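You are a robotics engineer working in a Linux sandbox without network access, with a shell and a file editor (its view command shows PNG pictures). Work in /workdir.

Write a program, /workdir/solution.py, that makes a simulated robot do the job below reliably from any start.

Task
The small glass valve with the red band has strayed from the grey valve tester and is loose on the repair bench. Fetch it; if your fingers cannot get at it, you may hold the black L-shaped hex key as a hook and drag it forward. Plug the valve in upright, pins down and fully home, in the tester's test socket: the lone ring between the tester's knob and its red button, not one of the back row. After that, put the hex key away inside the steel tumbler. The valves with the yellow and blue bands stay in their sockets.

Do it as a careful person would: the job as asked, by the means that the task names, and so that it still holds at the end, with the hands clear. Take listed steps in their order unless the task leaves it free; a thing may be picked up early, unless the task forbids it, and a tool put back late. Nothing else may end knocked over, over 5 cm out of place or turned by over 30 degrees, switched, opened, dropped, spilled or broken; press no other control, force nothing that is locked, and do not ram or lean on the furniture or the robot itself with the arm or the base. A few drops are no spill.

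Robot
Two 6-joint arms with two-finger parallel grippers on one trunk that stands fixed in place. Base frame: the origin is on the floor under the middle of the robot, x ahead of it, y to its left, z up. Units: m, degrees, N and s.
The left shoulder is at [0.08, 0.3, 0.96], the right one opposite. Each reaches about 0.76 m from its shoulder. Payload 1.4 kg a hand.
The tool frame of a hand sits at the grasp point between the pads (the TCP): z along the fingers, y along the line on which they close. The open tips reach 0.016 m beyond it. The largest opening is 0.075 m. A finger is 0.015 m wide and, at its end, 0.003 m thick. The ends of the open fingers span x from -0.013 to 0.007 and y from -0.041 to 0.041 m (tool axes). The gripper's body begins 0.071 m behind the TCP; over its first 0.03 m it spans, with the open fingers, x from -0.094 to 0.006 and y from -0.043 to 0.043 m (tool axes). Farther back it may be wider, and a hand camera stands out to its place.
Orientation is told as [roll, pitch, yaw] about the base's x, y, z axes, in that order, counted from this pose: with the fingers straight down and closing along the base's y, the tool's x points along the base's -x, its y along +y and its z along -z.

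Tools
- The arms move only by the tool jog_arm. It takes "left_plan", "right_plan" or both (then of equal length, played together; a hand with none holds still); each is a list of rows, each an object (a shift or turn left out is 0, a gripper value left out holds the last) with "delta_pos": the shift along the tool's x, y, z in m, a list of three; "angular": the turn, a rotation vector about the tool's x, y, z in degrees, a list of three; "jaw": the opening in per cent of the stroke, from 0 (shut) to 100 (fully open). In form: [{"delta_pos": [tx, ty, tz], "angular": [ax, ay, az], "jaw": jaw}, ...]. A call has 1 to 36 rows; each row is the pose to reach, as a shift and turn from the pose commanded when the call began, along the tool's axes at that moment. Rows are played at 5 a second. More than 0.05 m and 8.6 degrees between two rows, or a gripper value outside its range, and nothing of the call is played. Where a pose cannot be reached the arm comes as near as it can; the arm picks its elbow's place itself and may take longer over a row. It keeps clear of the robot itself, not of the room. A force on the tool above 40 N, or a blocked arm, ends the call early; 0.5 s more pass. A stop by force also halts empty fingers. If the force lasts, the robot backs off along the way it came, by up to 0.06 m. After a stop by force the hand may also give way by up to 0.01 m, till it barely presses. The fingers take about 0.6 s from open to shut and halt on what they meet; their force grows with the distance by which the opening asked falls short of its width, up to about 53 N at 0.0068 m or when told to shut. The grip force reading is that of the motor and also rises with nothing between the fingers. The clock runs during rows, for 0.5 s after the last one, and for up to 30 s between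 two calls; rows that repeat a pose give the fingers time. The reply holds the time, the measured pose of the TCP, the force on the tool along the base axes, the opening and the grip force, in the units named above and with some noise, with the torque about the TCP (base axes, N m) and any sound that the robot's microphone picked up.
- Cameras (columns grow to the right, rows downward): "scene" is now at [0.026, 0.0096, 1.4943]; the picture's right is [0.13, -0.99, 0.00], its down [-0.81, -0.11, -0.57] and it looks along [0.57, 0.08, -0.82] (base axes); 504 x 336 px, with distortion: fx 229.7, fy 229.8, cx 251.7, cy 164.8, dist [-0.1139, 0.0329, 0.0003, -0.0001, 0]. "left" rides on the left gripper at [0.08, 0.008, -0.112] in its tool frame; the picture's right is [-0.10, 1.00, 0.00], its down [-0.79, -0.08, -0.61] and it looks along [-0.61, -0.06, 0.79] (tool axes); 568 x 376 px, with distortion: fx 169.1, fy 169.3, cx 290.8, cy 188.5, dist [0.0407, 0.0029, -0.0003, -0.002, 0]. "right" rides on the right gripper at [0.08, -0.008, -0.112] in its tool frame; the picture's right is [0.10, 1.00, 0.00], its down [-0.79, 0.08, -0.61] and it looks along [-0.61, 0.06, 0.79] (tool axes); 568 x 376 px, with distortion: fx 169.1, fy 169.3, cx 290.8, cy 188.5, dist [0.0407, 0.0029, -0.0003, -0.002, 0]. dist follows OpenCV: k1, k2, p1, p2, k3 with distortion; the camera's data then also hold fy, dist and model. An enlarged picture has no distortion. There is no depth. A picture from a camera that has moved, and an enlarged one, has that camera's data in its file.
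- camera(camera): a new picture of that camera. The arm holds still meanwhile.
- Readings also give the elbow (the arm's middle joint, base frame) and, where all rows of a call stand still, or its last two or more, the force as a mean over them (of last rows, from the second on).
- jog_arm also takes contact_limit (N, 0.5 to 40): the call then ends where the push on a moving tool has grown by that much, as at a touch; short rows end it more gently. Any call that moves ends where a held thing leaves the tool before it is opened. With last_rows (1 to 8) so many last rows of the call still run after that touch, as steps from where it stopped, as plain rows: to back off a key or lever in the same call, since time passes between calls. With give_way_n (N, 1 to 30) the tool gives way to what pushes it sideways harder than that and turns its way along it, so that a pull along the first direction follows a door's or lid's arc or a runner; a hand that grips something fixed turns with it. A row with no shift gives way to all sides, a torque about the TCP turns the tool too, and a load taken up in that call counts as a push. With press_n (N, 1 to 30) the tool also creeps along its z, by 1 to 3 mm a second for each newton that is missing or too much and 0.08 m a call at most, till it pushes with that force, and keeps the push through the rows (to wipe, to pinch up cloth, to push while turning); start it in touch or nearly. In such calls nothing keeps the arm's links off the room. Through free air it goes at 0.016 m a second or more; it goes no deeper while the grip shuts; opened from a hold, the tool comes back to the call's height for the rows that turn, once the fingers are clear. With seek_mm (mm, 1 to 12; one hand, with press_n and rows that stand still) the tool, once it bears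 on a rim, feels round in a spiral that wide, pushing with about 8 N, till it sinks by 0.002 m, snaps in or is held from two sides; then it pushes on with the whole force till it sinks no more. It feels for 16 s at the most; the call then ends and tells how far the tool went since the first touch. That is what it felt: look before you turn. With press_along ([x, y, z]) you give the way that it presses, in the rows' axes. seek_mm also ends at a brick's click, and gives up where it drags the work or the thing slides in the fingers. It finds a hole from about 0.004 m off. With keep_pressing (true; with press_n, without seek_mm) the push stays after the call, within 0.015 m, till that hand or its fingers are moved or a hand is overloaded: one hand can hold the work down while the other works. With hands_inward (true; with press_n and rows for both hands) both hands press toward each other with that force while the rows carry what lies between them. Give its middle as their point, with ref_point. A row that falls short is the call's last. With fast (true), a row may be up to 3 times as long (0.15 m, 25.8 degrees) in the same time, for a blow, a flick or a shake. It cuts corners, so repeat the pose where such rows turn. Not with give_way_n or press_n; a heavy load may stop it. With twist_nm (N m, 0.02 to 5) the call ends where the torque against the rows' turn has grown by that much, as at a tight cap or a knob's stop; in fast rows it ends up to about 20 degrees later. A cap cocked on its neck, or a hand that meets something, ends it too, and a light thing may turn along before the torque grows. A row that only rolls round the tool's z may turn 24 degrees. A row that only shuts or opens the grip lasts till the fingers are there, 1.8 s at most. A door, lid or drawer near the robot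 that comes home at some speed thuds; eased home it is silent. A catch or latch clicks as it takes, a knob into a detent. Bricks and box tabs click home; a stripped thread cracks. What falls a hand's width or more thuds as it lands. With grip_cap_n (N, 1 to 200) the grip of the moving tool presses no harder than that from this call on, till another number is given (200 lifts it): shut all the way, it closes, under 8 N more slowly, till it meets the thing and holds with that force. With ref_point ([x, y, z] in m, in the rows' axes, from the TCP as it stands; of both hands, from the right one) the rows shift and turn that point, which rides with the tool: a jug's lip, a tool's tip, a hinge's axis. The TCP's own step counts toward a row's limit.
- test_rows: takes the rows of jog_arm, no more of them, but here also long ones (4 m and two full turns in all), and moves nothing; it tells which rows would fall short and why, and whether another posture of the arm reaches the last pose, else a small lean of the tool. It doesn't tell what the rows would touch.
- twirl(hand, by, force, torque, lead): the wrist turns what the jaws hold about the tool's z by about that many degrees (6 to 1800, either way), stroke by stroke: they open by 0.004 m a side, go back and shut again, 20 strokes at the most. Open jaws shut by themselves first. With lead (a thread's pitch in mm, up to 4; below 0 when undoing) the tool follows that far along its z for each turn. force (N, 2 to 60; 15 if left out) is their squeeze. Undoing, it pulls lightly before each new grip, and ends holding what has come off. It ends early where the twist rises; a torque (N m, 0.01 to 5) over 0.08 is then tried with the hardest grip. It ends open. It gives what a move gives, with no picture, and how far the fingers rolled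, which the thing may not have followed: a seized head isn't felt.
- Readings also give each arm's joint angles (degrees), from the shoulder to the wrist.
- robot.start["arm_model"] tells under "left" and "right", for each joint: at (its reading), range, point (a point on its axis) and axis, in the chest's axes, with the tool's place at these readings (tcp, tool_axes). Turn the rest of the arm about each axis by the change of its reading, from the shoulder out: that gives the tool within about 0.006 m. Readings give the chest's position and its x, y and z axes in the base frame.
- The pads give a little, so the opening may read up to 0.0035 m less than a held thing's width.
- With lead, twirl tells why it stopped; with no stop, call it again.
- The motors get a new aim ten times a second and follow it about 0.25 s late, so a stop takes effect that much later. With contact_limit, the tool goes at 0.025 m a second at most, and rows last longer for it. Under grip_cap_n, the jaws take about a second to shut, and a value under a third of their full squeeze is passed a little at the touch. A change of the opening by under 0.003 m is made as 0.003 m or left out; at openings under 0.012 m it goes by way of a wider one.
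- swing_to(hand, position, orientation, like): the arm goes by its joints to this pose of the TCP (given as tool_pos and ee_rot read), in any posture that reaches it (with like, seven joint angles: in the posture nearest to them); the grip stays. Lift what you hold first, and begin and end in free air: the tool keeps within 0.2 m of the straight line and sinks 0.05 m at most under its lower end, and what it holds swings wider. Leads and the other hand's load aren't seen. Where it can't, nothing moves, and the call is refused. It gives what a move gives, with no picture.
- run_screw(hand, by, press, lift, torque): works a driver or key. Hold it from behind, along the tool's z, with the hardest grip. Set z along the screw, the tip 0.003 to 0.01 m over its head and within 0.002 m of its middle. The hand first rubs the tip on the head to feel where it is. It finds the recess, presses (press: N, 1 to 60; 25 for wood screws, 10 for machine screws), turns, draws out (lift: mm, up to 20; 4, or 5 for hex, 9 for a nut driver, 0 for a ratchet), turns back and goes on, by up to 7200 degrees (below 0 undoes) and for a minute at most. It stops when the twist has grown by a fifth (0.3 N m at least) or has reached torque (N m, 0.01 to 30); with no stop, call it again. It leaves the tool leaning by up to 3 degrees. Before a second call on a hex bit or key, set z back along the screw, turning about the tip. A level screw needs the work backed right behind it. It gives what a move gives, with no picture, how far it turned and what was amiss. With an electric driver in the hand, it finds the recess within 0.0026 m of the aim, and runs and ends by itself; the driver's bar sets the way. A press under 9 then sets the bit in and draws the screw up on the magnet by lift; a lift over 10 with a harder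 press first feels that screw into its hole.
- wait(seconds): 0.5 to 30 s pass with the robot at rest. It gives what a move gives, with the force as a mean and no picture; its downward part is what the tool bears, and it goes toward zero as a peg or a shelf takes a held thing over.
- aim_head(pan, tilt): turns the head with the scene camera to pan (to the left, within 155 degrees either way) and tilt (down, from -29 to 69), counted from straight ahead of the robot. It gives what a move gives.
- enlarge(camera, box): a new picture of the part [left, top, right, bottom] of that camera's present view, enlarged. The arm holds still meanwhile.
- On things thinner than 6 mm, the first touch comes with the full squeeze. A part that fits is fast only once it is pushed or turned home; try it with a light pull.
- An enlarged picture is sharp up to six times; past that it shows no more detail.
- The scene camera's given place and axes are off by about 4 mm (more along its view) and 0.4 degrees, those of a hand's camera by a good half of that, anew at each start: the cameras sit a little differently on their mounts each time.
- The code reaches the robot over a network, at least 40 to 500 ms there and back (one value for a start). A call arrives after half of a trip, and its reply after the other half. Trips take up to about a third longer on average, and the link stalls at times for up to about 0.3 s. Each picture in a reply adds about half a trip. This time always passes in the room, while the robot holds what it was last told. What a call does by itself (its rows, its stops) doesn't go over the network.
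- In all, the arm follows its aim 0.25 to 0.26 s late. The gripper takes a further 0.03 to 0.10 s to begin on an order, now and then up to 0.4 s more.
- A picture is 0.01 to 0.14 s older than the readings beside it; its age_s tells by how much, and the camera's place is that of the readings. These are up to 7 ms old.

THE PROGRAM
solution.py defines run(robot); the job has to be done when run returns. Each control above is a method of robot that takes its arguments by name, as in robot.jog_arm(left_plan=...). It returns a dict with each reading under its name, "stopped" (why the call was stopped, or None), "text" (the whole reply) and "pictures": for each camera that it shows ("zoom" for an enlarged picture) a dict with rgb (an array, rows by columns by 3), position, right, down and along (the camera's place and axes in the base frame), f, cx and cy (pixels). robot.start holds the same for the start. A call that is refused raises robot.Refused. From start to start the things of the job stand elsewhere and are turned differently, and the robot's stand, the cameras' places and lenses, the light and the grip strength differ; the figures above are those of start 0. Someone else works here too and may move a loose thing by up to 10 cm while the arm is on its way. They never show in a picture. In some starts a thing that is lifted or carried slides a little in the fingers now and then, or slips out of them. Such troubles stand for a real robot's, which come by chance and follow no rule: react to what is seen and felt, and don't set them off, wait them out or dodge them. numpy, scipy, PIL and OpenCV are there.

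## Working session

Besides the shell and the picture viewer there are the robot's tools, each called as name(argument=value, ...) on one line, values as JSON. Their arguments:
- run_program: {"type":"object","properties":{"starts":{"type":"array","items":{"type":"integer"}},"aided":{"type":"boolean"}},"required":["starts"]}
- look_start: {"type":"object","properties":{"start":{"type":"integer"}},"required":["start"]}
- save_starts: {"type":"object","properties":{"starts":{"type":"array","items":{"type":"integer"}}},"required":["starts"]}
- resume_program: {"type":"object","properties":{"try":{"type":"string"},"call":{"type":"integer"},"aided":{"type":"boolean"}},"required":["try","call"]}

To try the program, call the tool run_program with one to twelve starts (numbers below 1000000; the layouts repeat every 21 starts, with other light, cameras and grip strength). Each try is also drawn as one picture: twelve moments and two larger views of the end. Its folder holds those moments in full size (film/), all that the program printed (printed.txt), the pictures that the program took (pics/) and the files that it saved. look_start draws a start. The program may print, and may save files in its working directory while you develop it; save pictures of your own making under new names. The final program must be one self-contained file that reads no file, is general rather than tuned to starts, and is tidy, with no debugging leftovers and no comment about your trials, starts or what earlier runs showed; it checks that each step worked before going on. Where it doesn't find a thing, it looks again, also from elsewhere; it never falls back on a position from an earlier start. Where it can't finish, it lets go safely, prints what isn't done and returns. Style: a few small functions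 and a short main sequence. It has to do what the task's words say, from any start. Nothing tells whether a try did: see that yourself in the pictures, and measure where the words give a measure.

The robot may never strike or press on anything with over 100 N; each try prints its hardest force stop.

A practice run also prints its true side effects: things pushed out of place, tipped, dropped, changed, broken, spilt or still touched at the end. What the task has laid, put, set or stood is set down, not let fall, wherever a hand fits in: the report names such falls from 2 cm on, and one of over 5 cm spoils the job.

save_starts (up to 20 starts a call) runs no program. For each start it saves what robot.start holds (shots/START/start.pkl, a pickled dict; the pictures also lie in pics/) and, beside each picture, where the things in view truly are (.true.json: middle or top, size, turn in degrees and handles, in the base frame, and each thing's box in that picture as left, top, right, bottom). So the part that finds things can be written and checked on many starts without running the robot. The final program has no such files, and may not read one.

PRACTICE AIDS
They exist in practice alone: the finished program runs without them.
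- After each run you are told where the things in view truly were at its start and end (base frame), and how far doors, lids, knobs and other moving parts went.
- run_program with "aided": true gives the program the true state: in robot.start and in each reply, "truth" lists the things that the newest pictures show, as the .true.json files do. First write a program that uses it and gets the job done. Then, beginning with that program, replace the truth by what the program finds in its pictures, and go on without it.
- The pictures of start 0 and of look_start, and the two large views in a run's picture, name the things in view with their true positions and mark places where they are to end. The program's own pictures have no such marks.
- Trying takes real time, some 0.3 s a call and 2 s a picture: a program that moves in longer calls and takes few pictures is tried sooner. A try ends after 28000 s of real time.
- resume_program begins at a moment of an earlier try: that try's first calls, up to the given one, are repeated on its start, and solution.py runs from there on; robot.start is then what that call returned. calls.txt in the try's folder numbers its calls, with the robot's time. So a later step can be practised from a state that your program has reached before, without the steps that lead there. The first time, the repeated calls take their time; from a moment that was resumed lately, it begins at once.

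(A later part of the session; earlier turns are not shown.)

```bash
cd /workdir; cat src/a_geom.py src/b_view.py src/c_arm.py
```

```text
"""Plug the stray valve into the tester's test socket, then put the hex key in the tumbler.

Places are given in the tester's frame: the origin is on the panel in the middle of the test
socket, x points to the tester's back, y to its left and z up. Units: m, degrees, N.
"""
from contextlib import suppress
from dataclasses import dataclass

import cv2
import numpy as np
from scipy.ndimage import grey_closing, map_coordinates
from scipy.spatial.transform import Rotation

X, Y, Z = np.eye(3)
BENCH = -0.070                      # the bench top lies this far under the tester's panel
STROKE = 0.075                      # the jaws' largest opening


class Trouble(Exception):
    """A step did not work."""


# ---------------------------------------------------------------- geometry

def pose(turn=(0, 0, 0), shift=(0, 0, 0)):
    """4x4 transforms from rotation vectors and shifts; both may be stacked."""
    turn, shift = np.broadcast_arrays(np.radians(turn), np.asarray(shift, float))
    out = np.zeros(turn.shape[:-1] + (4, 4))
    matrices = Rotation.from_rotvec(turn.reshape(-1, 3).copy()).as_matrix()
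    out[..., :3, :3] = matrices.reshape(turn.shape + (3,))
    out[..., :3, 3], out[..., 3, 3] = shift, 1
    return out


def frame(axes, origin):
    """The transform with these three axes and this origin."""
    return pose(Rotation.from_matrix(np.transpose(axes)).as_rotvec(degrees=True), origin)


def inverse(transform):
    return np.linalg.inv(transform)


def place(transform, points):
    """A point, or rows of points, carried by a transform or by each of a stack of them."""
    if points.ndim == 1:
        return place(transform, points[None])[..., 0, :]
    return points @ np.swapaxes(transform[..., :3, :3], -1, -2) + transform[..., None, :3, 3]


def gap(start, end):
    """Shift and rotation vector, along the outer axes, from one pose to another."""
    turn = end[..., :3, :3] @ np.swapaxes(start[..., :3, :3], -1, -2)
    vectors = Rotation.from_matrix(turn.reshape(-1, 3, 3)).as_rotvec(degrees=True)
    return np.concatenate([end[..., :3, 3] - start[..., :3, 3],
                           vectors.reshape(turn.shape[:-1])], -1)


def size(vectors):
    return np.linalg.norm(vectors, axis=-1)


def unit(vectors):
    return vectors / (size(vectors)[..., None] + 1e-12)


def about(axis, angles):
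    return pose(np.multiply.outer(angles, axis))


def pivot(point, turn, shift=0):
    """A turn about a point, then a shift."""
    return pose(turn, point + shift) @ pose(shift=-point)


FINGERS_DOWN = about(Y, 180)


def pointing(position, heading, lean, roll=0):
    """Tool pose whose fingers lean from straight down toward a heading."""
    return (pose(shift=position) @ about(Z, heading) @ about(-Y, lean) @ FINGERS_DOWN
            @ about(Z, roll))


def bearing(vector):
    return np.degrees(np.arctan2(vector[..., 1], vector[..., 0]))


def circle(count):
    angles = np.arange(count) * 2 * np.pi / count
    return np.c_[np.cos(angles), np.sin(angles), np.zeros(count)]


def grid(*values):
    """Every combination of the values, one to a row."""
    return np.stack(np.meshgrid(*values, indexing="ij"), -1).reshape(-1, len(values))


def linearised(function, values):
    """A function's flattened result, and its derivatives; it has to take stacked values."""
    results = function(values + 1e-5 * np.eye(len(values) + 1, len(values), -1))
    results = results.reshape(len(results), -1)
    return results[0], (results[1:] - results[0]).T / 1e-5


def estimate(model, measured, noise, mean, spread):
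    """The likeliest values, given a prior (mean, covariance) and model(values) = measured.
    Returns them with their covariance and the worst misfit in standard deviations."""
    values, measured, noise = mean, np.ravel(measured), np.ravel(noise)
    for _ in range(4):
        expected, rates = linearised(model, values)
        gain = np.linalg.solve(rates @ spread @ rates.T + np.diag(noise ** 2), rates @ spread).T
        values = mean + gain @ (measured - expected + rates @ (values - mean))
    misfits = np.r_[(measured - expected) / noise, (values - mean) / np.sqrt(np.diag(spread))]
    return values, spread - gain @ rates @ spread, np.abs(misfits).max()


# ---------------------------------------------------------------- pictures

RED = np.float32([1, -1.5, 0.5])


def blurred(image, pixels):
    return cv2.GaussianBlur(image, (0, 0), pixels)


def camera_pose(picture):
    return frame([picture["right"], picture["down"], picture["along"]], picture["position"])


@dataclass
class View:
    """A picture with the pose of its camera."""
    picture: dict
    pose: np.ndarray

    def __post_init__(self):
        p = self.picture
        self.rgb = p["rgb"].astype(np.float32)
        self.eye = self.pose[:3, 3]
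        self.lens = np.array([[p["f"], 0, p["cx"]], [0, p.get("fy", p["f"]), p["cy"]], [0, 0, 1]])
        self.distortion = np.array(p.get("dist", np.zeros(5)), float)

    def project(self, points, camera=None):
        """Pixels of points; those behind the camera land far outside the picture."""
        camera = self.pose if camera is None else camera
        local = place(inverse(camera), np.atleast_2d(points))
        flat = np.clip(local[..., :2] / np.maximum(local[..., 2:], 1e-6), -2.5, 2.5)
        k1, k2, p1, p2, _ = self.distortion
        r2, tangential = (flat ** 2).sum(-1, keepdims=True), np.array([p2, p1])
        flat = flat * (1 + k1 * r2 + k2 * r2 ** 2 + 2 * (flat @ tangential)[..., None])
        return (flat + r2 * tangential) * np.diag(self.lens)[:2] + self.lens[:2, 2]

    def on_level(self, pixels, height):
        """Where the rays through the pixels meet a level plane."""
        pixels = np.array(pixels, float).reshape(-1, 1, 2)
        flat = cv2.undistortPoints(pixels, self.lens, self.distortion)[:, 0]
        rays = np.c_[flat, np.ones(len(flat))] @ self.pose[:3, :3].T
        return self.eye + rays * ((height - self.eye[2]) / rays[:, 2:])

    def shows(self, pixels):
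        return ((pixels > 3) & (pixels < np.array(self.rgb.shape[1::-1]) - 4)).all(-1)

    def brightness(self):
        return np.log(self.rgb[..., 0] + 15)

    def redness(self, blur=0.5):
        """About 1 on red things, about 0 on grey and on brown ones."""
        return np.log(blurred(self.rgb, blur) + 5) @ RED

    def warmth(self, blur):
        """About 0.6 more on the wooden bench than on grey things."""
        return np.log(blurred(self.rgb, blur) + 4) @ np.float32([1, 0, -1])

    def scale(self, point):
        """Pixels to the metre at a point."""
        return self.lens[0, 0] / size(point - self.eye)

    def at(self, image, points):
        """Values of an image of this view where it shows these points; nan where it doesn't."""
        pixels = self.project(points.reshape(-1, 3))
        values = map_coordinates(image, pixels.T[::-1], order=1, cval=np.nan)
        return values.reshape(points.shape[:-1])


class Camera:
    """One of the robot's cameras; locate(picture) tells where it truly was."""

    def __init__(self, robot, name, locate):
        self.robot, self.name, self.locate = robot, name, locate
        self.whole = self.close_up = None

    def look(self):
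        picture = self.robot.camera(camera=self.name)["pictures"][self.name]
        self.whole = View(picture, self.locate(picture))
        return self.whole

    def zoom(self, point, width):
        """A new picture, from where the last look was taken, of about this width round a point."""
        whole = View(self.whole.picture, self.locate(self.whole.picture))
        full = np.array(whole.rgb.shape[1::-1])
        half = full / 2 * np.clip(width * whole.scale(point) / full[0], 1 / 6, 0.8)
        middle = np.clip(whole.project(point)[0], half, full - half)
        box = np.r_[middle - half, middle + half].tolist()
        picture = self.robot.enlarge(camera=self.name, box=box)["pictures"]["zoom"]
        self.close_up = View(picture, self.locate(picture))
        return self.close_up


def sample(image, pixels):
    """Values of an image at pixels (m x n x 2)."""
    return cv2.remap(image, pixels.astype(np.float32), None, cv2.INTER_CUBIC)


def slopes(image, blur=0.8):
    smooth = blurred(image, blur)
    return np.stack([cv2.Scharr(smooth, -1, 1, 0), cv2.Scharr(smooth, -1, 0, 1)], -1) / 32


def blobs(mask):
    """Middles and areas of the patches in a mask."""
    _, _, stats, middles = cv2.connectedComponentsWithStats(mask.astype(np.uint8))
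    return middles[1:], stats[1:, cv2.CC_STAT_AREA]


def outline_in(view, points, tangents, camera=None):
    """Pixels, normals toward the bright side, and weights of an outline's points."""
    pixels = view.project(points, camera)
    along = view.project(points + 1e-4 * tangents, camera) - pixels
    length = size(along) + 1e-12
    return pixels, along[:, ::-1] * [1, -1] / length[:, None], length / length.sum()


def match_outline(slope, pixels, normals, weights, reach):
    """The shift that lays an outline on the picture's edges, and the share of it that fits."""
    shift, pixels = np.zeros(2), pixels - 0.6 * normals   # blur makes bright things look larger
    for span, step in ((reach, max(1, reach / 60)), (2, 0.25), (0.25, 0.0625)):
        steps = np.arange(-span, span + 1e-6, step)
        shifts = shift + grid(steps, steps)
        found = sample(slope, pixels + shifts[:, None])
        strength, across = size(found), (found * normals).sum(-1)
        best = np.argmax((across * np.abs(across) / (strength + 0.02) ** 1.5) @ weights)
        shift = shifts[best]
    return shift, ((across[best] > 0.8 * strength[best]) & (strength[best] > 0.03)) @ weights


# ---------------------------------------------------------------- the tester

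def disc(radius):
    return radius * circle(24), circle(24)


def oblong(half_x, half_y):
    normals = np.repeat([X, Y, -X, -Y], 8, axis=0)
    along = np.cross(Z, normals) * np.tile(np.linspace(-0.85, 0.85, 8), 4)[:, None]
    return (normals + along) * [half_x, half_y, 0], normals


# A mark is its middle and its outlines: (shape, height of its near edge, of its far edge,
# +1 if bright inside or -1 if dark).
RING = [(disc(0.0117), 0.002, 0.003, 1), (disc(0.0093), 0.003, 0.0025, -1)]
MARKS = {"meter": ([0.105, -0.0995, 0], [(oblong(0.026, 0.0423), 0.0057, 0.002, 1)]),
         "button": ([-0.005, -0.09, 0], [(disc(0.0087), 0.0054, 0.0067, 1)]),
         "knob": ([0, 0.095, 0], [(disc(0.0087), 0.0183, 0.0194, 1)]),
         "socket": ([0, 0, 0], RING),
         "spare": ([0.115, 0.12, 0], RING)}


def mark_outline(name, eye):
    middle, outlines = MARKS[name]
    points, tangents = [], []
    for (edge, normals), near, far, sign in outlines:
        facing = ((eye - middle - edge) * normals).sum(1) > 0
        points.append(middle + edge + np.outer(np.where(facing, near, far), Z))
        tangents.append(sign * np.cross(Z, normals))
    return np.vstack(points), np.vstack(tangents)


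def register(view, camera, mean, spread):
    """Correct an estimate (mean, covariance) so that the tester's marks fall where the picture
    shows them; camera(values) is the camera's pose. Also returns the names of the marks seen."""
    slope, values, doubt, seen, worst = slopes(view.brightness()), mean, spread, {}, 0

    def pixels_of(points):
        return lambda values: view.project(points, camera(values))

    for name in 2 * list(MARKS):
        at = camera(values)
        points, tangents = mark_outline(name, at[:3, 3])
        middle = points.mean(0)
        pixel, rates = linearised(pixels_of(middle), values)
        if not view.shows(pixel) or unit(at[:3, 3] - middle)[2] < 0.3:  # a flat view misleads
            continue
        reach = min(80, 3 + 3 * np.sqrt(np.linalg.eigvalsh(rates @ doubt @ rates.T)[1]))
        shift, share = match_outline(slope, *outline_in(view, points, tangents, at), reach)
        if share > 0.7:
            noise = 0.3 + 0.0002 * view.lens[0, 0] / size(middle - at[:3, 3])
            seen[name] = middle, pixel + shift, [noise] * 2
            middles, pixels, noises = map(np.array, zip(*seen.values()))
            values, doubt, worst = estimate(pixels_of(middles), pixels, noises, mean, spread)
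    return (values, doubt, list(seen)) if worst < 4 else (mean, spread, [])


def guess_tester(view):
    """Rough pose of the tester: a red button with a bright meter and knob on a dark panel."""
    spots, areas = blobs(view.redness() > 0.4)
    spots = spots[(areas > 2) & (areas < 120)]
    if not len(spots):
        return None
    meter = grid([0.09, 0.105, 0.12], [-0.13, -0.1, -0.07], [0])
    panel = np.r_[grid([-0.04, 0.04], [-0.21, -0.14, -0.04, 0.04, 0.13], [0]),
                  grid([0.08, 0.13], [-0.19, -0.17, -0.03], [0])]
    probes = np.r_[meter, [[0, 0.095, 0.019]], panel]
    buttons = np.vstack([view.on_level(spots, z) for z in np.arange(0.75, 1.05, 0.02)])
    poses = (pose(shift=buttons)[:, None] @ about(Z, np.arange(-120, 120, 2))
             @ pose(shift=[0.005, 0.09, -0.006])).reshape(-1, 4, 4)
    light = view.at(view.brightness(), place(poses, probes))
    scores = light[:, :9].mean(1) + 0.5 * light[:, 9] - 1.5 * np.maximum(light[:, 10:], 3.5).mean(1)
    scores = np.nan_to_num(scores - light[:, 10:].std(1), nan=-99)
    return poses[np.argmax(scores)]


def locate_tester(view, rough):
    """The tester's pose from its marks, or None if they are not there."""
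    def camera(values):
        return pose(values[..., :1] * Z, values[..., 1:]) @ inverse(rough) @ view.pose

    values, _, seen = register(view, camera, np.zeros(4), np.diag([2, 0.01, 0.01, 0.015]) ** 2)
    return view.pose @ inverse(camera(values)) if len(seen) >= 4 else None


# ---------------------------------------------------------------- the arms

SHOULDER_DOWN = np.eye(6)[1]        # this joint alone lowers the hand nearly straight


class Chain:
    """An arm's kinematics as its readings tell them, in the base frame."""
    JOINTS = [0, 1, 3, 4, 5, 6]     # the third of the seven readings is that of a fixed joint
    USUAL = [0, 40, 80, 30, 90, 0]

    def __init__(self, start, side):
        model, chest = start["arm_model"][side], np.array(start["chest position"])
        self.home, limits, points, axes = (np.array(model[key], float)[self.JOINTS]
                                           for key in ("at", "range", "point", "axis"))
        self.low, self.high = limits.T
        self.points, self.axes = points + chest, axes / size(axes)[:, None]
        self.tool = frame(model["tool_axes"], model["tcp"] + chest)
        self.twists = np.zeros((6, 4, 4))
        self.twists[:, :3, :3] = np.cross(np.eye(3), self.axes[:, None])
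        self.twists[:, :3, 3] = np.cross(self.points, self.axes)
        self.leftward = np.sign(axes[0, 2])

    def links(self, joints):
        """How each link is displaced from where it was at the start."""
        angles = np.radians(joints - self.home)[..., None, None]
        twists = self.twists
        links = np.eye(4) + np.sin(angles) * twists + (1 - np.cos(angles)) * (twists @ twists)
        for joint in range(1, 6):
            links[..., joint, :, :] = links[..., joint - 1, :, :] @ links[..., joint, :, :]
        return links

    def forward(self, joints):
        return self.links(joints)[..., 5, :, :] @ self.tool

    def solve(self, goals, seed=None):
        """Joint angles for one or many tool poses, and whether they reach them."""
        joints = np.zeros(goals.shape[:-2] + (6,)) + (self.USUAL if seed is None else seed)
        if seed is None:
            joints[..., 0] = self.leftward * bearing(goals[..., :3, 3] - self.points[0])
        for _ in range(25):
            links = self.links(joints)
            at = links[..., 5, :, :] @ self.tool
            error = gap(at, goals) * np.repeat([1000, 3], 3)
            if np.abs(error).max(initial=0) < 0.01:
                break
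            axes = (links[..., :3, :3] @ self.axes[..., None])[..., 0]
            levers = at[..., None, :3, 3] - place(links, self.points[:, None])[..., 0, :]
            rates = np.concatenate([np.radians(1000 * np.cross(axes, levers)), 3 * axes], -1)
            normal = rates @ np.swapaxes(rates, -1, -2) + 0.02 * np.eye(6)
            step = np.linalg.solve(normal, rates @ error[..., None])[..., 0]
            step *= 25 / np.maximum(np.abs(step).max(-1, keepdims=True), 25)
            joints = np.clip(joints + step, self.low + [0, 0, 20, 0, 0, 0], self.high)
        return joints, size(error) < 0.5

    def leeway(self, joints):
        """Degrees to the nearest joint limit; a nearly straight elbow counts as one."""
        return np.minimum(joints - self.low - [0, 0, 25, 0, 0, 0], self.high - joints).min(-1)


class Arm:
    """One arm, with an estimate of how its true pose differs from its readings."""
    # Joint offsets, turn and shift of the shoulder, turn and shift of the camera on its mount.
    DOUBT = np.r_[[4] * 6, [1.5] * 3, [0.02] * 3, [0.25] * 3, [0.0025] * 3]
    DRIFT = np.r_[[0.05] * 6, [0.02] * 3, [0.0003] * 3, [0] * 6]
    STIFFNESS = np.array([80, 80, 80, 10, 10, 10])      # N m / rad
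    WIGGLE = np.outer(np.linspace(2, 0, 16) * (-1) ** np.arange(16), [0.3, 1, -1, -0.7, 0.45, 0.4])

    def __init__(self, robot, side):
        self.robot, self.side, self.chain = robot, side, Chain(robot.start, side)
        self.errors, self.spread = np.zeros(18), np.diag(self.DOUBT ** 2)
        self.base, self.calibrated, self.marks_seen, self.sounds = np.eye(4), False, [], ""
        self.camera = Camera(robot, side, lambda picture: self.camera_at(picture, self.errors))
        self.mount = inverse(self.chain.tool) @ camera_pose(robot.start["pictures"][side])
        self.thing, self.hold = None, None          # what it holds, and the tool's pose on that
        self.read(robot.start)
        self.commanded = self.joints

    def read(self, reply):
        def reading(name):
            return np.array(reply[f"{self.side}_{name}"])

        turn = Rotation.from_euler("xyz", reading("ee_rot"), degrees=True).as_rotvec(degrees=True)
        told = pose(turn, reading("tool_pos")) @ FINGERS_DOWN
        self.joints = self.chain.solve(told, reading("joint angles")[Chain.JOINTS])[0]
        self.opening, self.stopped = float(reading("gripper_width")), reply["stopped"]
        self.sounds += f" {reply.get('heard', '')}"

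    @property
    def load(self):
        """Points of what it holds, in the tool's frame."""
        return place(inverse(self.hold), self.thing.body) if self.thing else np.zeros((0, 3))

    def held(self):
        """Pose of what it holds."""
        return self.tool() @ inverse(self.hold)

    def mounting(self, errors):
        return self.base @ pivot(self.chain.points[0], errors[..., 6:9], errors[..., 9:12])

    def shoulder(self):
        return place(self.base, self.chain.points[0])

    def tool(self, joints=None, errors=None):
        """True pose of the tool in the tester's frame."""
        joints = self.joints if joints is None else joints
        errors = self.errors if errors is None else errors
        return self.mounting(errors) @ self.chain.forward(joints + errors[..., :6])

    def solve(self, goals, seed=None):
        """Readings at which the tool truly has these poses, and whether they can be reached."""
        joints, reached = self.chain.solve(inverse(self.mounting(self.errors)) @ goals, seed)
        joints = joints - self.errors[:6]
        return joints, reached & (self.chain.leeway(joints) > 0)

    def reach(self, goal, seed=None):
        joints, reached = self.solve(goal, seed)
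        if not np.all(reached):
            raise Trouble(f"the {self.side} arm does not reach")
        return joints

    def rates(self, joints):
        """How far a degree of each joint moves the tool along x, y and z."""
        return linearised(lambda joints: self.tool(joints)[..., :3, 3], joints)[1]

    def column(self, joints, height):
        """Angles, 0.01 m apart, by which shoulder and elbow raise the tool straight up."""
        path = [joints]
        for _ in range(round(100 * height)):
            steps = np.linalg.pinv(self.rates(path[-1]) * [0, 1, 1, 0, 0, 0], 0.05)
            path.append(path[-1] + 0.01 * steps @ Z)

    def camera_at(self, picture, errors):
        on_hand = inverse(self.chain.forward(self.joints)) @ camera_pose(picture)
        return self.tool(errors=errors) @ on_hand @ pose(errors[..., 12:15], errors[..., 15:])

    def correct(self, view):
        """Refine the estimate by the tester's marks in a fresh view; returns the view anew."""
        self.errors, self.spread, self.marks_seen = register(
            view, lambda errors: self.camera_at(view.picture, errors),
            self.errors, self.spread + np.diag(self.DRIFT ** 2))
        return View(view.picture, self.camera.locate(view.picture))

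    def correct_by(self, view, point, pixel, noise):
        """Refine the estimate by where a fresh view shows a known point."""
        self.errors, self.spread, _ = estimate(
            lambda errors: view.project(point, self.camera_at(view.picture, errors)),
            pixel, [noise] * 2, self.errors, self.spread + 4 * np.diag(self.DRIFT ** 2))

    def look(self):
        return self.correct(self.camera.look())

    def play(self, path, jaw=None, may_block=False):
        """Command these joint angles one after the other."""
        start, goals = self.chain.forward(self.commanded), self.chain.forward(np.array(path))
        steps = gap(np.eye(4), inverse(start) @ goals)
        rows = [{"delta_pos": step[:3].tolist(), "angular": step[3:].tolist()} for step in steps]
        if jaw is not None:
            rows[0]["jaw"] = 100 * min(jaw / STROKE, 1)
        self.read(self.robot.jog_arm(**{self.side + "_plan": rows}))
        self.commanded, stopped = path[-1], self.stopped
        if stopped:
            self.relax()
            if not (may_block and "blocked" in stopped):
                raise Trouble(f"the {self.side} arm stopped: {stopped}")

    def relax(self):
        """Aim at where the arm is, so that it presses on nothing."""
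        goal = self.chain.forward(self.joints)
        angles = Rotation.from_matrix((goal @ FINGERS_DOWN)[:3, :3]).as_euler("xyz", degrees=True)
        reply = self.robot.swing_to(hand=self.side, like=np.insert(self.joints, 2, 0).tolist(),
                                    position=goal[:3, 3].tolist(), orientation=angles.tolist())
        self.commanded = self.joints
        self.read(reply)

    def go(self, *stations, pace=0.04):
        """Move straight, joint-wise, through these angles, by about this distance a row."""
        path = [self.commanded]
        for station in stations:
            tools = self.chain.forward(np.linspace(path[-1], station, 9))
            steps = gap(tools[:-1], tools[1:])
            rows = 8 * max(size(steps[:, :3]).max() / pace, size(steps[:, 3:]).max() / 7)
            path += list(np.linspace(path[-1], station, int(rows + 0.99) + 1)[1:])
        path.append(path[-1])
        for first in range(1, len(path), 30):
            self.play(path[first:first + 30])

    def settle(self, joints):
        """Come to rest at these angles: a small, fading wiggle works the joints' friction off."""
        if np.abs(joints - self.commanded).max() > 1.5:
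            self.go(joints, pace=0.012)
        self.play([joints, *(joints + self.WIGGLE)])

    def lower(self, joints):
        """From rest above these angles, go down to them by the shoulder alone."""
        self.go(joints + 0.4 * SHOULDER_DOWN, pace=0.008)
        for _ in range(2):
            short = joints[1] - self.joints[1]
            if short > 0.3:
                self.play([self.commanded + short * SHOULDER_DOWN] * 2)

    def touch(self, joints):
        """Go down till the hand, or its load, bears lightly on what it meets near these angles."""
        self.settle(joints - 1.5 * SHOULDER_DOWN)
        self.go(joints + 1.1 * SHOULDER_DOWN, pace=0.006)
        for _ in range(4):
            height = self.tool()[2, 3]
            self.go(self.commanded + 0.6 * SHOULDER_DOWN, pace=0.006)
            if height - self.tool()[2, 3] < 0.002:
                break

    def push(self, joints, force):
        """Press straight down at these angles. The aim is moved by as much as each soft joint
        yields to the force, so that the hand stays as it is. The force swells and fades again."""
        yields = -np.degrees(np.degrees(Z @ self.rates(joints))) / self.STIFFNESS
        forces = np.interp(np.arange(25), [0, 9, 13, 23], [4, force, force, 4])
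        self.play(joints + np.outer(forces, yields), may_block=True)

    def lift(self, degrees):
        self.go(self.commanded - degrees * SHOULDER_DOWN, pace=0.015)

    def rise(self, height):
        self.go(*self.column(self.joints, height), pace=0.015)

    def set_jaws(self, opening):
        self.play([self.commanded] * 4, jaw=opening)
```

```bash
cd /workdir; cat src/d_find.py src/e_plan.py
```

```text
# ---------------------------------------------------------------- finding the loose things
# The valve's frame has its origin at the pins' tips and z toward its top. The key's frame has
# its origin in the bend, z along the long arm and the short arm along y.

VALVE_RADIUS, BAND, MICA = 0.0107, np.array([0.0098, 0.0168]), 0.0515
VALVE_GRIP, DOME = 0.043 * Z, 0.057 * Z
KEY_LONG, KEY_SHORT, KEY_HALF = 0.092, 0.033, 0.0025
KEY_BODY = np.array([KEY_SHORT * Y, 0 * Z, KEY_LONG * Z])
TUMBLER_RADIUS, TUMBLER_BORE = 0.0372, 0.0315
TUMBLER_RIM, TUMBLER_FLOOR = BENCH + 0.087, BENCH + 0.005
WORK_AREA = np.array([[-0.19, -0.45], [0.19, 0.55]])


def lying(position, heading, flip=0):
    """Pose of a thing whose z lies level toward a heading; its x points down unless flipped."""
    return pose(shift=position) @ about(Z, heading) @ about(Y, 90) @ about(Z, flip)


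def in_work_area(points):
    return ((points[..., :2] > WORK_AREA[0]) & (points[..., :2] < WORK_AREA[1])).all(-1)


def on_tester(points, margin=0.0):
    return (np.abs(points[..., :2] - [0.05, -0.04]) < np.array([0.11, 0.2]) + margin).all(-1)


def bench_cells(height, step):
    cells = grid(*(np.arange(low, high, step) for low, high in WORK_AREA.T), [height])
    return cells[~on_tester(cells)]


def best_match(score, poses, count, turns, steps):
    """Take so many of the best poses and nudge them, along the bench and about the vertical,
    toward a higher score. Returns the best pose and its score."""
    if not len(poses):
        return None, 0
    matches = []
    for best in poses[np.argsort(-score(poses))[:count]]:
        for turn, step in zip(turns, steps):
            nudges = grid(*[np.arange(-3, 4) * step] * 2, np.unique(np.arange(-2, 3) * turn))
            nearby = pivot(best[:3, 3], nudges[:, 2:] * Z, nudges * [1, 1, 0]) @ best
            scores = score(nearby)
            best = nearby[np.argmax(scores)]
        matches.append((best, scores.max()))
    return max(matches, key=lambda match: match[1])


def band_outline(eye):
    """The red band's outline as seen from a point, in the valve's frame."""
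    edge = np.degrees(np.arccos(min(1, VALVE_RADIUS / size(eye[:2]))))
    arc = about(Z, bearing(eye) + edge * np.linspace(-0.8, 0.8, 10))[:, :3, 0]
    sides = about(Z, bearing(eye) + edge * np.repeat([1, -1], 6))[:, :3, 0]
    heights = np.r_[np.repeat(BAND, 10), np.tile(np.linspace(*BAND, 10)[2:-2], 2)]
    tangents = np.r_[np.cross(Z, arc), np.cross(arc, Z), np.outer(np.repeat([1, -1], 6), Z)]
    return VALVE_RADIUS * np.r_[arc, arc, sides] + np.outer(heights, Z), tangents


def band_edges(view, valve, search):
    """Points of the band's outline, their normals, the distances along these at which the picture
    shows its edges, and which are on its sides. It is looked for as far as search from its pose."""
    scale = view.scale(valve[:3, 3])
    points, tangents = band_outline(place(inverse(valve), view.eye))
    pixels, normals, weights = outline_in(view, place(valve, points), tangents @ valve[:3, :3].T)
    red = blurred(view.rgb @ RED, max(0.8, 0.0003 * scale))
    reddest = sample(red, pixels + search * scale * circle(8)[:, None, :2]).max(initial=5)
    slope = slopes(red / reddest)
    pixels = pixels + match_outline(slope, pixels, normals, weights, search * scale)[0]
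    steps = np.linspace(-1, 1, 41) * max(2, 0.001 * scale)
    found = sample(slope, pixels[:, None] + steps[:, None] * normals[:, None])
    across = (found * normals[:, None]).sum(-1)
    best = across.argmax(1)
    good = (across.max(1) > max(0.04, 0.35 * np.percentile(across.max(1), 75))) & (best % 40 > 0)
    good &= good.mean() > 0.4
    distances = (pixels * normals).sum(-1) + steps[best]
    return points[good], normals[good], distances[good], tangents[good, 2] ** 2


def trace_band(views, start, doubt):
    """Fit the valve's pose to the red band's edges. doubt: how far the band may be turned about,
    and shifted along, the axes of start. Returns the pose and each view's share of edges seen."""
    middle, values = pose(shift=BAND.mean() * Z), np.zeros(7)
    scales = [view.scale(start[:3, 3]) for view in views]

    def valve(values):
        return start @ middle @ pose(values[..., :3], values[..., 3:6]) @ inverse(middle)

    def model(values):      # the last value tells how much narrower shade makes the band look
        parts = [(view.project(place(valve(values), points)) * normals).sum(-1)
                 + scale * sides * values[..., 6:]
                 for view, scale, (points, normals, _, sides) in zip(views, scales, edges)]
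        return np.concatenate(parts, -1)

    for search in (3 * max(doubt[3:]), 0.003):
        edges = [band_edges(view, valve(values), search) for view in views]
        counts = [len(edge[0]) for edge in edges]
        if any(counts):
            values, _, _ = estimate(model, np.concatenate([edge[2] for edge in edges]),
                                    np.repeat(0.4 + 0.0002 * np.array(scales), counts),
                                    np.zeros(7), np.diag([*doubt, 0.001]) ** 2)
    return valve(values), np.array(counts) / 32


def on_socket(view):
    """The view, shifted so that the test socket falls exactly where the picture shows it."""
    outline = outline_in(view, *mark_outline("socket", view.eye))
    slope = slopes(view.brightness(), 1.2)
    shift, share = match_outline(slope, *outline, 0.003 * view.scale(0 * Z))
    x, y = view.lens[:2, 2] + shift * (share > 0.45)
    return View(dict(view.picture, cx=x, cy=y), view.pose)


def body_score(view, valves):
    """How well the view shows, at these poses, a bright mica arc between a grey dome and a grey
    core, with the wooden bench beside them."""
    blur = max(0.5, 0.0004 * view.scale(valves[0, :3, 3]))
    warmth, light = view.warmth(blur), np.log(blurred(view.rgb, blur) + 4)[..., 1:].mean(-1)
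    eyes = unit(place(inverse(valves), view.eye) - MICA * Z)
    facing = valves @ pose(np.outer(bearing(eyes), Z), MICA * Z)
    dome = facing @ pose(np.outer(np.degrees(np.arcsin(eyes[:, 2])), -Y), 0.0045 * Z)
    arc = about(Z, np.linspace(-60, 60, 9))[:, :3, 0]
    spokes = about(X, np.linspace(-100, 100, 9))[:, :3, 2]
    mica, over, under = (view.at(light, place(facing, radius * arc + height * Z))
                         for radius, height in ((0.0089, 0), (0.0083, 0.002), (0.0103, -0.0016)))
    ridge = np.clip(np.minimum(mica - over, mica - under).reshape(-1, 3, 3).mean(-1) / 0.25, -1, 1)
    outside, inside = (view.at(warmth, place(dome, radius * spokes)) for radius in (0.0125, 0.006))
    beside, core = (view.at(warmth, place(facing, grid([0], [-y, y], [-0.021, -0.017, -0.013])))
                    for y in (0.0085, 0.002))
    grey = np.clip(np.c_[outside - inside, beside - core].reshape(-1, 5, 3).mean(-1) / 0.45, -1, 1)
    return np.nan_to_num(ridge.min(-1) + ridge.mean(-1) + 2 * grey.mean(-1)) / 4


def likeliest_body(view):
    """The best match for a valve that stands on the bench, and its score."""
    height, width = view.rgb.shape[:2]
    pixels = grid(np.arange(0, width, 1.6), np.arange(0, height, 1.6))
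    feet = view.on_level(pixels, BENCH + MICA) - MICA * Z
    plugged = clearance(view.on_level(pixels, MICA)[:, None], FITTINGS) < 0.01
    steep = unit(view.eye - feet)[:, 2] > 0.52
    valves = pose(shift=feet[in_work_area(feet) & ~on_tester(feet) & ~plugged & steep])
    return best_match(lambda valves: body_score(view, valves), valves, 3, [0], [0.0004])


def red_spots(view):
    """Middles of the red patches that are about as large as the band, with the level under each."""
    strength = blurred(view.rgb @ RED, 0.8)
    for pixel, area in zip(*blobs((view.redness(1) > 0.35) & (strength > 8))):
        level = 0 if on_tester(view.on_level(pixel, 0.012)[0]) else BENCH
        spot = view.on_level(pixel, level + BAND.mean())[0]
        scale = view.scale(spot)
        is_button = size(pixel - view.project(MARKS["button"][0] + 0.004 * Z)[0]) < 0.015 * scale
        if in_work_area(spot) and area > 8 and 4e-5 < area / scale ** 2 < 8e-4 and not is_button:
            yield spot, level


def match_glass(view, valve, reach):
    """How well the outline of the glass's top fits within reach of this pose, and at what shift."""
    dome = place(valve, DOME)
    toward, scale = unit(view.eye - dome), view.scale(dome)
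    side = unit(np.cross(valve[:3, 2], toward))
    angles = np.r_[[-90] * 6, np.linspace(-75, 75, 12), [90] * 6]
    spokes = about(toward, angles)[:, :3, :3] @ np.cross(toward, side)
    depths = np.r_[np.linspace(0.02, 0.003, 6), [0] * 12, np.linspace(0.003, 0.02, 6)]
    points = dome + 0.0102 * spokes - np.outer(depths, valve[:3, 2])
    pixels, normals, _ = outline_in(view, points, np.cross(spokes, toward))
    shifts = scale * grid(*[np.arange(-reach, reach, 0.0003)] * 2)
    found = np.stack([sample(slopes(np.log(view.rgb[..., colour] + 10), 0.0004 * scale),
                             pixels + shifts[:, None]) for colour in (0, 2)])
    across, strength = ((found * normals).sum(-1) ** 2).sum(0), (found ** 2).sum((0, -1))
    fits = ((2 * across - strength) / (strength + (60 / scale) ** 2)).reshape(-1, 4, 6).mean(-1)
    scores = (fits.min(-1) + fits.mean(-1)) / 2
    return scores.max(), shifts[np.argmax(scores)]


def fit_valve(view, spot, level):
    """Pose of a standing or lying valve whose band shows at a spot, and how well it fits."""
    upright = spot + 0.008 * unit((spot - view.eye) * [1, 1, 0])
    flat = view.on_level(view.project(spot), level + 1.6 * VALVE_RADIUS)[0] - 0.6 * VALVE_RADIUS * Z
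    starts = [(pose(shift=upright), [0.5, 0.5, 0.01, 0.003, 0.003, 0.001])]
    starts += [(lying(flat, heading), [15, 1, 0.01, 0.001, 0.003, 0.003])
               for heading in range(0, 180, 30)]
    valve, share = max((trace_band([view], start @ pose(shift=-BAND.mean() * Z), doubt)
                        for start, doubt in starts), key=lambda fit: fit[1])
    if valve[2, 2] > 0.7:
        return pose(shift=valve[:3, 3] * [1, 1, 0] + level * Z), share[0]
    ends = valve @ pose([[0, 0, 0], [180, 0, 0]], [[0, 0, 0], [0, 0, BAND.sum()]])
    return max(ends, key=lambda end: match_glass(view, end, 0.006)[0]), share[0]


def spot_valve(camera, view):
    """The valve's pose, by its body or else by its red band; or None."""
    valve, score = likeliest_body(view)
    if score > 0.5:
        valve, score = likeliest_body(camera.zoom(valve[:3, 3] + 0.04 * Z, 0.12))
        if score > 0.72:
            return valve
    for spot, _ in red_spots(view):
        close = camera.zoom(spot, 0.17)
        for spot, level in red_spots(close):
            valve, share = fit_valve(close, spot, level)
            if share > 0.6:
                return valve
    return None


def confirm_valve(arm, valve):
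    """The valve's pose if the hand's camera shows the outline of its glass there, else None. What
    little it is off is put down to the arm."""
    dome = place(valve, DOME)
    view = arm.camera.zoom(dome, 0.12)
    score, shift = match_glass(view, valve, 0.01)
    if score < 0.54:
        return None
    arm.correct_by(view, dome, view.project(dome) + shift, 0.0015 * view.scale(dome))
    return valve


def key_score(view, light, keys, hidden=0):
    """How much darker than the bench beside and beyond it every stretch of these keys looks.
    So many of its four stretches may be out of sight, if one end of the long arm shows."""
    line = np.r_[np.outer(np.linspace(0.012, KEY_LONG - 0.004, 9), Z),
                 np.outer(np.linspace(0.012, KEY_SHORT - 0.004, 3), Y)]
    beside = 0.0075 * np.repeat([Y, Z], [9, 3], axis=0)
    beyond = np.array([(KEY_LONG + 0.006) * Z, (KEY_SHORT + 0.006) * Y, -0.008 * Z, -0.008 * Y])
    values = view.at(light, place(keys, np.r_[line, line + beside, line - beside, beyond]))
    middle, one, other, ends = np.split(values, [12, 24, 36], -1)
    stretches = (np.minimum(one, other) - middle).reshape(-1, 4, 3).mean(-1)
    parts = np.ma.masked_invalid(np.c_[stretches, ends - middle[:, [8, 11, 0, 9]]].clip(-0.2, 0.6))
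    enough = (parts[:, :4].count(-1) >= 4 - hidden) & (parts[:, 3:5].count(-1) > 0)
    return (parts.min(-1) + parts[:, :4].mean(-1)).filled(0) * enough


def likeliest_key(view):
    """The best match for a thin dark L on the bench, and its score."""
    light, cells = blurred(view.brightness(), 0.7), bench_cells(BENCH + KEY_HALF, 0.003)
    around = view.at(light, cells[:, None] + 0.009 * circle(8))
    ridge = np.nan_to_num(np.minimum(around[:, :4], around[:, 4:]).max(1) - view.at(light, cells))
    cells = cells[np.argsort(-ridge)[:min(600, 1 + (ridge > 0.2).sum())]]
    headings, flips = grid(np.arange(0, 360, 6), [0, 180]).T
    keys = (lying(cells[:, None], headings, flips) @ pose(shift=-0.012 * Z)).reshape(-1, 4, 4)
    return best_match(lambda keys: key_score(view, light, keys), keys, 4, (2, 0.7), (15e-4, 5e-4))


def spot_key(camera, view):
    """The key's pose on the bench, or None."""
    key, score = likeliest_key(view)
    if score > 0.55:
        key, score = likeliest_key(camera.zoom(place(key, KEY_BODY).mean(0), 0.22))
    return key if score > 0.85 else None


def confirm_key(arm, key):
    """The key's pose if the hand's camera shows it, past the fingers, about there; else None."""
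    view = arm.camera.zoom(place(key, KEY_BODY).mean(0), 0.25)
    light = blurred(view.brightness(), 0.7)
    for finger in np.split(finger_points(arm.opening), 2, axis=1):
        pixels = view.project(place(arm.tool(), finger.reshape(-1, 3)))
        cv2.fillConvexPoly(light, cv2.convexHull(pixels.astype(np.int32)), np.nan)

    def score(keys):
        astray = size(place(keys - key, KEY_BODY)).mean(-1)
        return key_score(view, light, keys, hidden=2) - 10 * astray

    seen, best = best_match(score, key[None], 1, (2, 1, 0.5), (0.002, 0.001, 0.0005))
    return seen if best > 0.8 else None


def likeliest_tumbler(view):
    """The best match for a shiny ring round a darker inside, and its score."""
    slope, ring = slopes(view.brightness(), 1), circle(28)

    def score(poses):
        inner = view.project(place(poses, TUMBLER_BORE * ring - 0.0055 * Z))
        outer = view.project(place(poses, TUMBLER_RADIUS * ring - 0.002 * Z))
        normals = (np.roll(inner, 1, -2) - np.roll(inner, -1, -2))[..., ::-1] * [1, -1]
        normals /= size(normals)[..., None] + 1e-9
        inner, outer = ((found * normals).sum(-1) / (size(found) + 0.015)
                        for found in (sample(slope, inner), sample(slope, outer)))
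        return (2 * inner * np.abs(inner) + outer ** 2).mean(-1) / 3

    cells = bench_cells(TUMBLER_RIM, 0.0035)
    poses = pose(shift=cells[view.shows(view.project(cells))])
    return best_match(score, poses, 1, (0, 0), (0.001, 0.0003))


def spot_tumbler(camera, view):
    """The pose of the tumbler's rim, or None."""
    rim, score = likeliest_tumbler(view)
    if score > 0.5:
        rim, score = likeliest_tumbler(camera.zoom(rim[:3, 3], 0.3))
    return rim if score > 0.55 else None


# ---------------------------------------------------------------- planning

def block(middle, half=(0, 0), radius=0.0, top=0.0, hollow=-1.0):
    """An upright obstacle: a box with rounded edges, or a tube if it has a hollow radius."""
    return [*middle[:2], *half, radius, top, hollow]


FLOORS = [block((0, 0), (9, 9), top=BENCH), block((0.05, -0.04), (0.11, 0.2))]  # bench and panel
FITTINGS = [block(MARKS["knob"][0], radius=0.016, top=0.02),
            block((-0.003, -0.145), (0.004, 0.055), 0.012, 0.012),              # buttons and switch
            block((0.115, 0.045), (0, 0.025), 0.013, 0.062)]                    # the other valves
# Only the strip of bench in front of the tester is taken to be bare: low gear may stand beside
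# the tester, tall gear farther off.
LOW_GEAR = [block((0.482, 0), (0.5, 9), top=BENCH + 0.048)]
TALL_GEAR = [block((0.7, 0), (0.5, 9), top=0.15), block((0.4, -0.8), (0.48, 0.47), top=0.07),
             block((0.4, -1.02), (0.5, 0.47), top=0.18)]


def clutter(view, key):
    """Low obstacles wherever the view shows no wood round the key, which is too thin to count."""
    across, along = (np.arange(-0.03, arm + 0.03, 0.003) for arm in (KEY_SHORT, KEY_LONG))
    cells = place(key, grid([0], across, along)).reshape(len(across), len(along), 3)
    warmth = view.at(view.warmth(1), cells)
    wood = np.nanpercentile(warmth, 60)
    covered = grey_closing(np.nan_to_num(warmth, nan=wood), 4) < wood - 0.3
    return [block(cell, radius=0.0015, top=BENCH + 0.008) for cell in cells[covered]]


def clearance(points, blocks):
    """The least distance of a set of points (the last axis but one) from the obstacles."""
    least = np.inf
    for x, y, half_x, half_y, radius, top, hollow in blocks:
        out = np.abs(points[..., :2] - [x, y]) - [half_x, half_y]
        across = size(np.maximum(out, 0)) + np.minimum(out.max(-1), 0)
        beside = np.maximum(across - radius, hollow - across) if hollow > 0 else across - radius
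        least = np.minimum(least, np.maximum(beside, points[..., 2] - top).min(-1, initial=np.inf))
    return least


def finger_points(opening):
    """Rows of points round the fingers, from their tips to their roots."""
    tip = grid([-0.007, 0.007], opening / 2 + np.array([0, 0.003]), [0.016])
    tip[2:, 2] = 0.009                      # the fingers slant, and so do their ends
    root = grid([-0.085, 0], opening / 2 + np.array([0, 0.03]), [-0.071])
    finger = np.linspace(tip, root, 10)
    return np.concatenate([finger, finger * [1, -1, 1]], 1)


def hand_clearance(arm, tools, opening, blocks):
    """How far the hand and its camera stay from the obstacles; the fingertips are left out."""
    body = grid(np.linspace(-0.094, 0.006, 4), np.linspace(-0.045, 0.045, 4), [-0.071, -0.1])
    wrist = np.vstack([0.035 * circle(6) + [-0.044, 0, z] for z in (-0.14, -0.19)])
    camera = place(arm.mount, grid([-0.014, 0.014], [-0.014, 0.014], [-0.026, 0]))
    stalk = np.linspace(camera.mean(0), [-0.02, 0, -0.14], 5)
    fingers = finger_points(opening)
    bulk = place(tools, np.r_[body, wrist, camera, stalk, fingers[4:].reshape(-1, 3)])
    slim = place(tools, fingers[1:4].reshape(-1, 3))
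    return np.minimum(clearance(bulk, blocks + LOW_GEAR + TALL_GEAR), clearance(slim, blocks))


def rate(arm, tools, opening, blocks):
    """A merit for room and ease at each of these tool poses; -inf for impossible ones."""
    merits = np.full(len(tools), -np.inf)
    wrists = place(tools, np.array([-0.044, 0, -0.167]))
    tips = place(tools, finger_points(opening)[0])
    left = np.flatnonzero((size(wrists - arm.shoulder()) < 0.64) & (wrists[:, 2] > tools[:, 2, 3])
                          & (clearance(tips, FLOORS) > -0.004))
    room = np.minimum(hand_clearance(arm, tools[left], opening, FLOORS + blocks),
                      clearance(tips[left], blocks))
    left, room = left[room > 0.002], room[room > 0.002]
    if len(left):
        joints, reached = arm.solve(tools[left])
        leeway = arm.chain.leeway(joints)
        ease = -(20 / np.maximum(leeway, 3)) ** 1.5 - np.abs(joints[:, 4] - 90) / 60
        risk = (0.013 / np.minimum(room, 0.025)) ** 2
        merits[left] = np.where(reached & (leeway > 3), ease - risk, -np.inf)
    return merits


@dataclass
class Choices:
    """Poses to choose from, each with a merit."""
    poses: np.ndarray
    merits: np.ndarray

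    @staticmethod
    def only(one):
        return Choices(one[None], np.zeros(1))

    def shun(self, one, by):
        """Think less of this pose, and of those like it."""
        self.merits -= by * np.exp(-size(gap(self.poses, one) / np.repeat([0.015, 15], 3)) ** 2)


def options(arm, thing, places, holds, blocks):
    """Tool poses, and their merits, by the thing's place, its spin and the hold on it."""
    tools = (places.poses[:, None] @ thing.spins)[:, :, None] @ holds.poses
    merits = rate(arm, tools.reshape(-1, 4, 4), thing.gape, blocks).reshape(tools.shape[:3])
    return tools, merits + places.merits[:, None, None] + holds.merits


def best_tool(arm, thing, places, hold, blocks):
    """The best tool pose at which a thing, held so, is at one of the places."""
    tools, merits = options(arm, thing, places, Choices.only(hold), blocks)
    if np.isinf(merits.max()):
        raise Trouble(f"the {arm.side} hand has no room there with the {thing.name}")
    return tools.reshape(-1, 4, 4)[np.argmax(merits)]


def plan(arms, thing, at, targets, blocks, close_up):
    """An arm and a hold that take a thing to a target, and None. Where that can't be done well
    in one go, they take it to a resting place for a second go, which is returned instead."""
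    def table(places, more_blocks=()):
        merits = [options(arm, thing, places, thing.holds, [*blocks, *more_blocks])[1]
                  for arm in arms]
        return np.max(merits, axis=2)

    takes = table(thing.starts(at)).max(1, keepdims=True)
    if thing is KEY:
        takes = np.maximum(table(thing.starts(at), clutter(close_up, at)), takes - 20)
    puts = np.where(thing.final, table(targets).max(1, keepdims=True), -np.inf)
    totals = takes + puts
    if totals.max() < -7:
        free = clearance(place(thing.rests.poses, thing.body), blocks) > 0.03
        rests = table(thing.rests) + np.where(free, 0, -np.inf)[:, None]
        second_goes = (rests + puts).max((0, 2))[:, None] - 3
        totals = np.concatenate([totals, takes + rests + second_goes], 1)
    if np.isinf(totals.max()):
        raise Trouble(f"no hand gets at the {thing.name}")
    arm, rest, hold = np.unravel_index(np.argmax(totals), totals.shape)
    return arms[arm], thing.holds.poses[hold], thing.rests.poses[rest - 1] if rest else None


def travel(arm, goal, blocks=(block((0, 0), (9, 9), top=0.066),)):
    """Go to these joint angles by a way that keeps the hand and its load over the obstacles."""
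    up, down = (arm.column(joints, 0.24)[::2] for joints in (arm.commanded, goal))
    lifts, blocks = grid(range(len(up)), range(len(down))), [*FLOORS, *blocks]
    lifts = lifts[np.argsort(lifts.sum(1), kind="stable")]
    starts, ends = up[lifts[:, 0]], down[lifts[:, 1]]
    tools = arm.tool(np.linspace(starts, ends, 24))
    tips = place(tools, np.r_[finger_points(arm.opening)[0], arm.load])
    room = np.minimum(hand_clearance(arm, tools, arm.opening, blocks),
                      clearance(tips, blocks + LOW_GEAR + TALL_GEAR)).min(0)
    room[np.minimum(arm.chain.leeway(starts), arm.chain.leeway(ends)) < 0] = -1
    first, last = lifts[np.argmax(np.minimum(room, 0.028))]
    arm.go(*up[:first + 1], *down[last::-1])


def lookouts(arm):
    """Joint angles high over the bench from which the hand's camera looks down at it."""
    rows = grid([-0.2, -0.12, -0.04, 0.04], np.arange(-0.3, 0.5, 0.09), [0.14, 0.19],
                [-25, 0, 25], [0, 22, 44], [-70, -35, 0, 35, 70])
    points, (turn, lean, roll) = rows[:, :3], rows[:, 3:].T
    tools = pointing(points, bearing(points - arm.shoulder()) + turn, lean, roll)
    joints, reached = arm.solve(tools[hand_clearance(arm, tools, STROKE, FITTINGS) > 0.05])
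    return joints[reached & (arm.chain.leeway(joints) > 8)]


def in_sight(arm, joints, points):
    """Which of the points the hand's camera would see, past its own fingers, from these angles."""
    local = place(inverse(arm.tool(joints) @ arm.mount), points)
    across, down = np.moveaxis(local[..., :2] / np.maximum(local[..., 2:], 1e-6), -1, 0)
    framed = (np.abs(across) < 1.4) & (down > -0.95)
    return framed & (down < np.abs(across) / 3 - 0.15) & (size(local) < 0.45)


def survey(arm, count):
    """Lookouts that together show the bench round the tester from above, from the right and from
    the left, so that nothing stays hidden behind the gear on it."""
    joints, cells = lookouts(arm), bench_cells(BENCH, 0.04)
    rays = unit((arm.tool(joints) @ arm.mount)[:, None, :3, 3] - cells)
    slants = np.maximum(rays @ np.transpose([Z, [-0.1, -0.7, 0.7], [-0.1, 0.7, 0.7]]), 0)
    whole = np.all([in_sight(arm, joints, cells + 0.06 * side) for side in circle(4)], 0)
    shown = whole[..., None] * slants ** [1, 8, 8]
    unseen = np.exp(-size(cells - [-0.05, 0.2, 0]) ** 2 / 0.1)[:, None] * [3, 1, 1]
    for _ in range(count):
        best = np.argmax((shown * unseen).sum((1, 2)))
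        unseen *= 1 - shown[best]
        yield joints[best]


def spread_out(rows, count):
    """So many of the rows as differ most from each other, beginning with a middling one."""
    chosen = [np.argmin(size(rows - rows.mean(0)))] if len(rows) else []
    while len(chosen) < min(count, len(rows)):
        chosen.append(np.argmax(size(rows[:, None] - rows[chosen]).min(1)))
    return rows[chosen]
```

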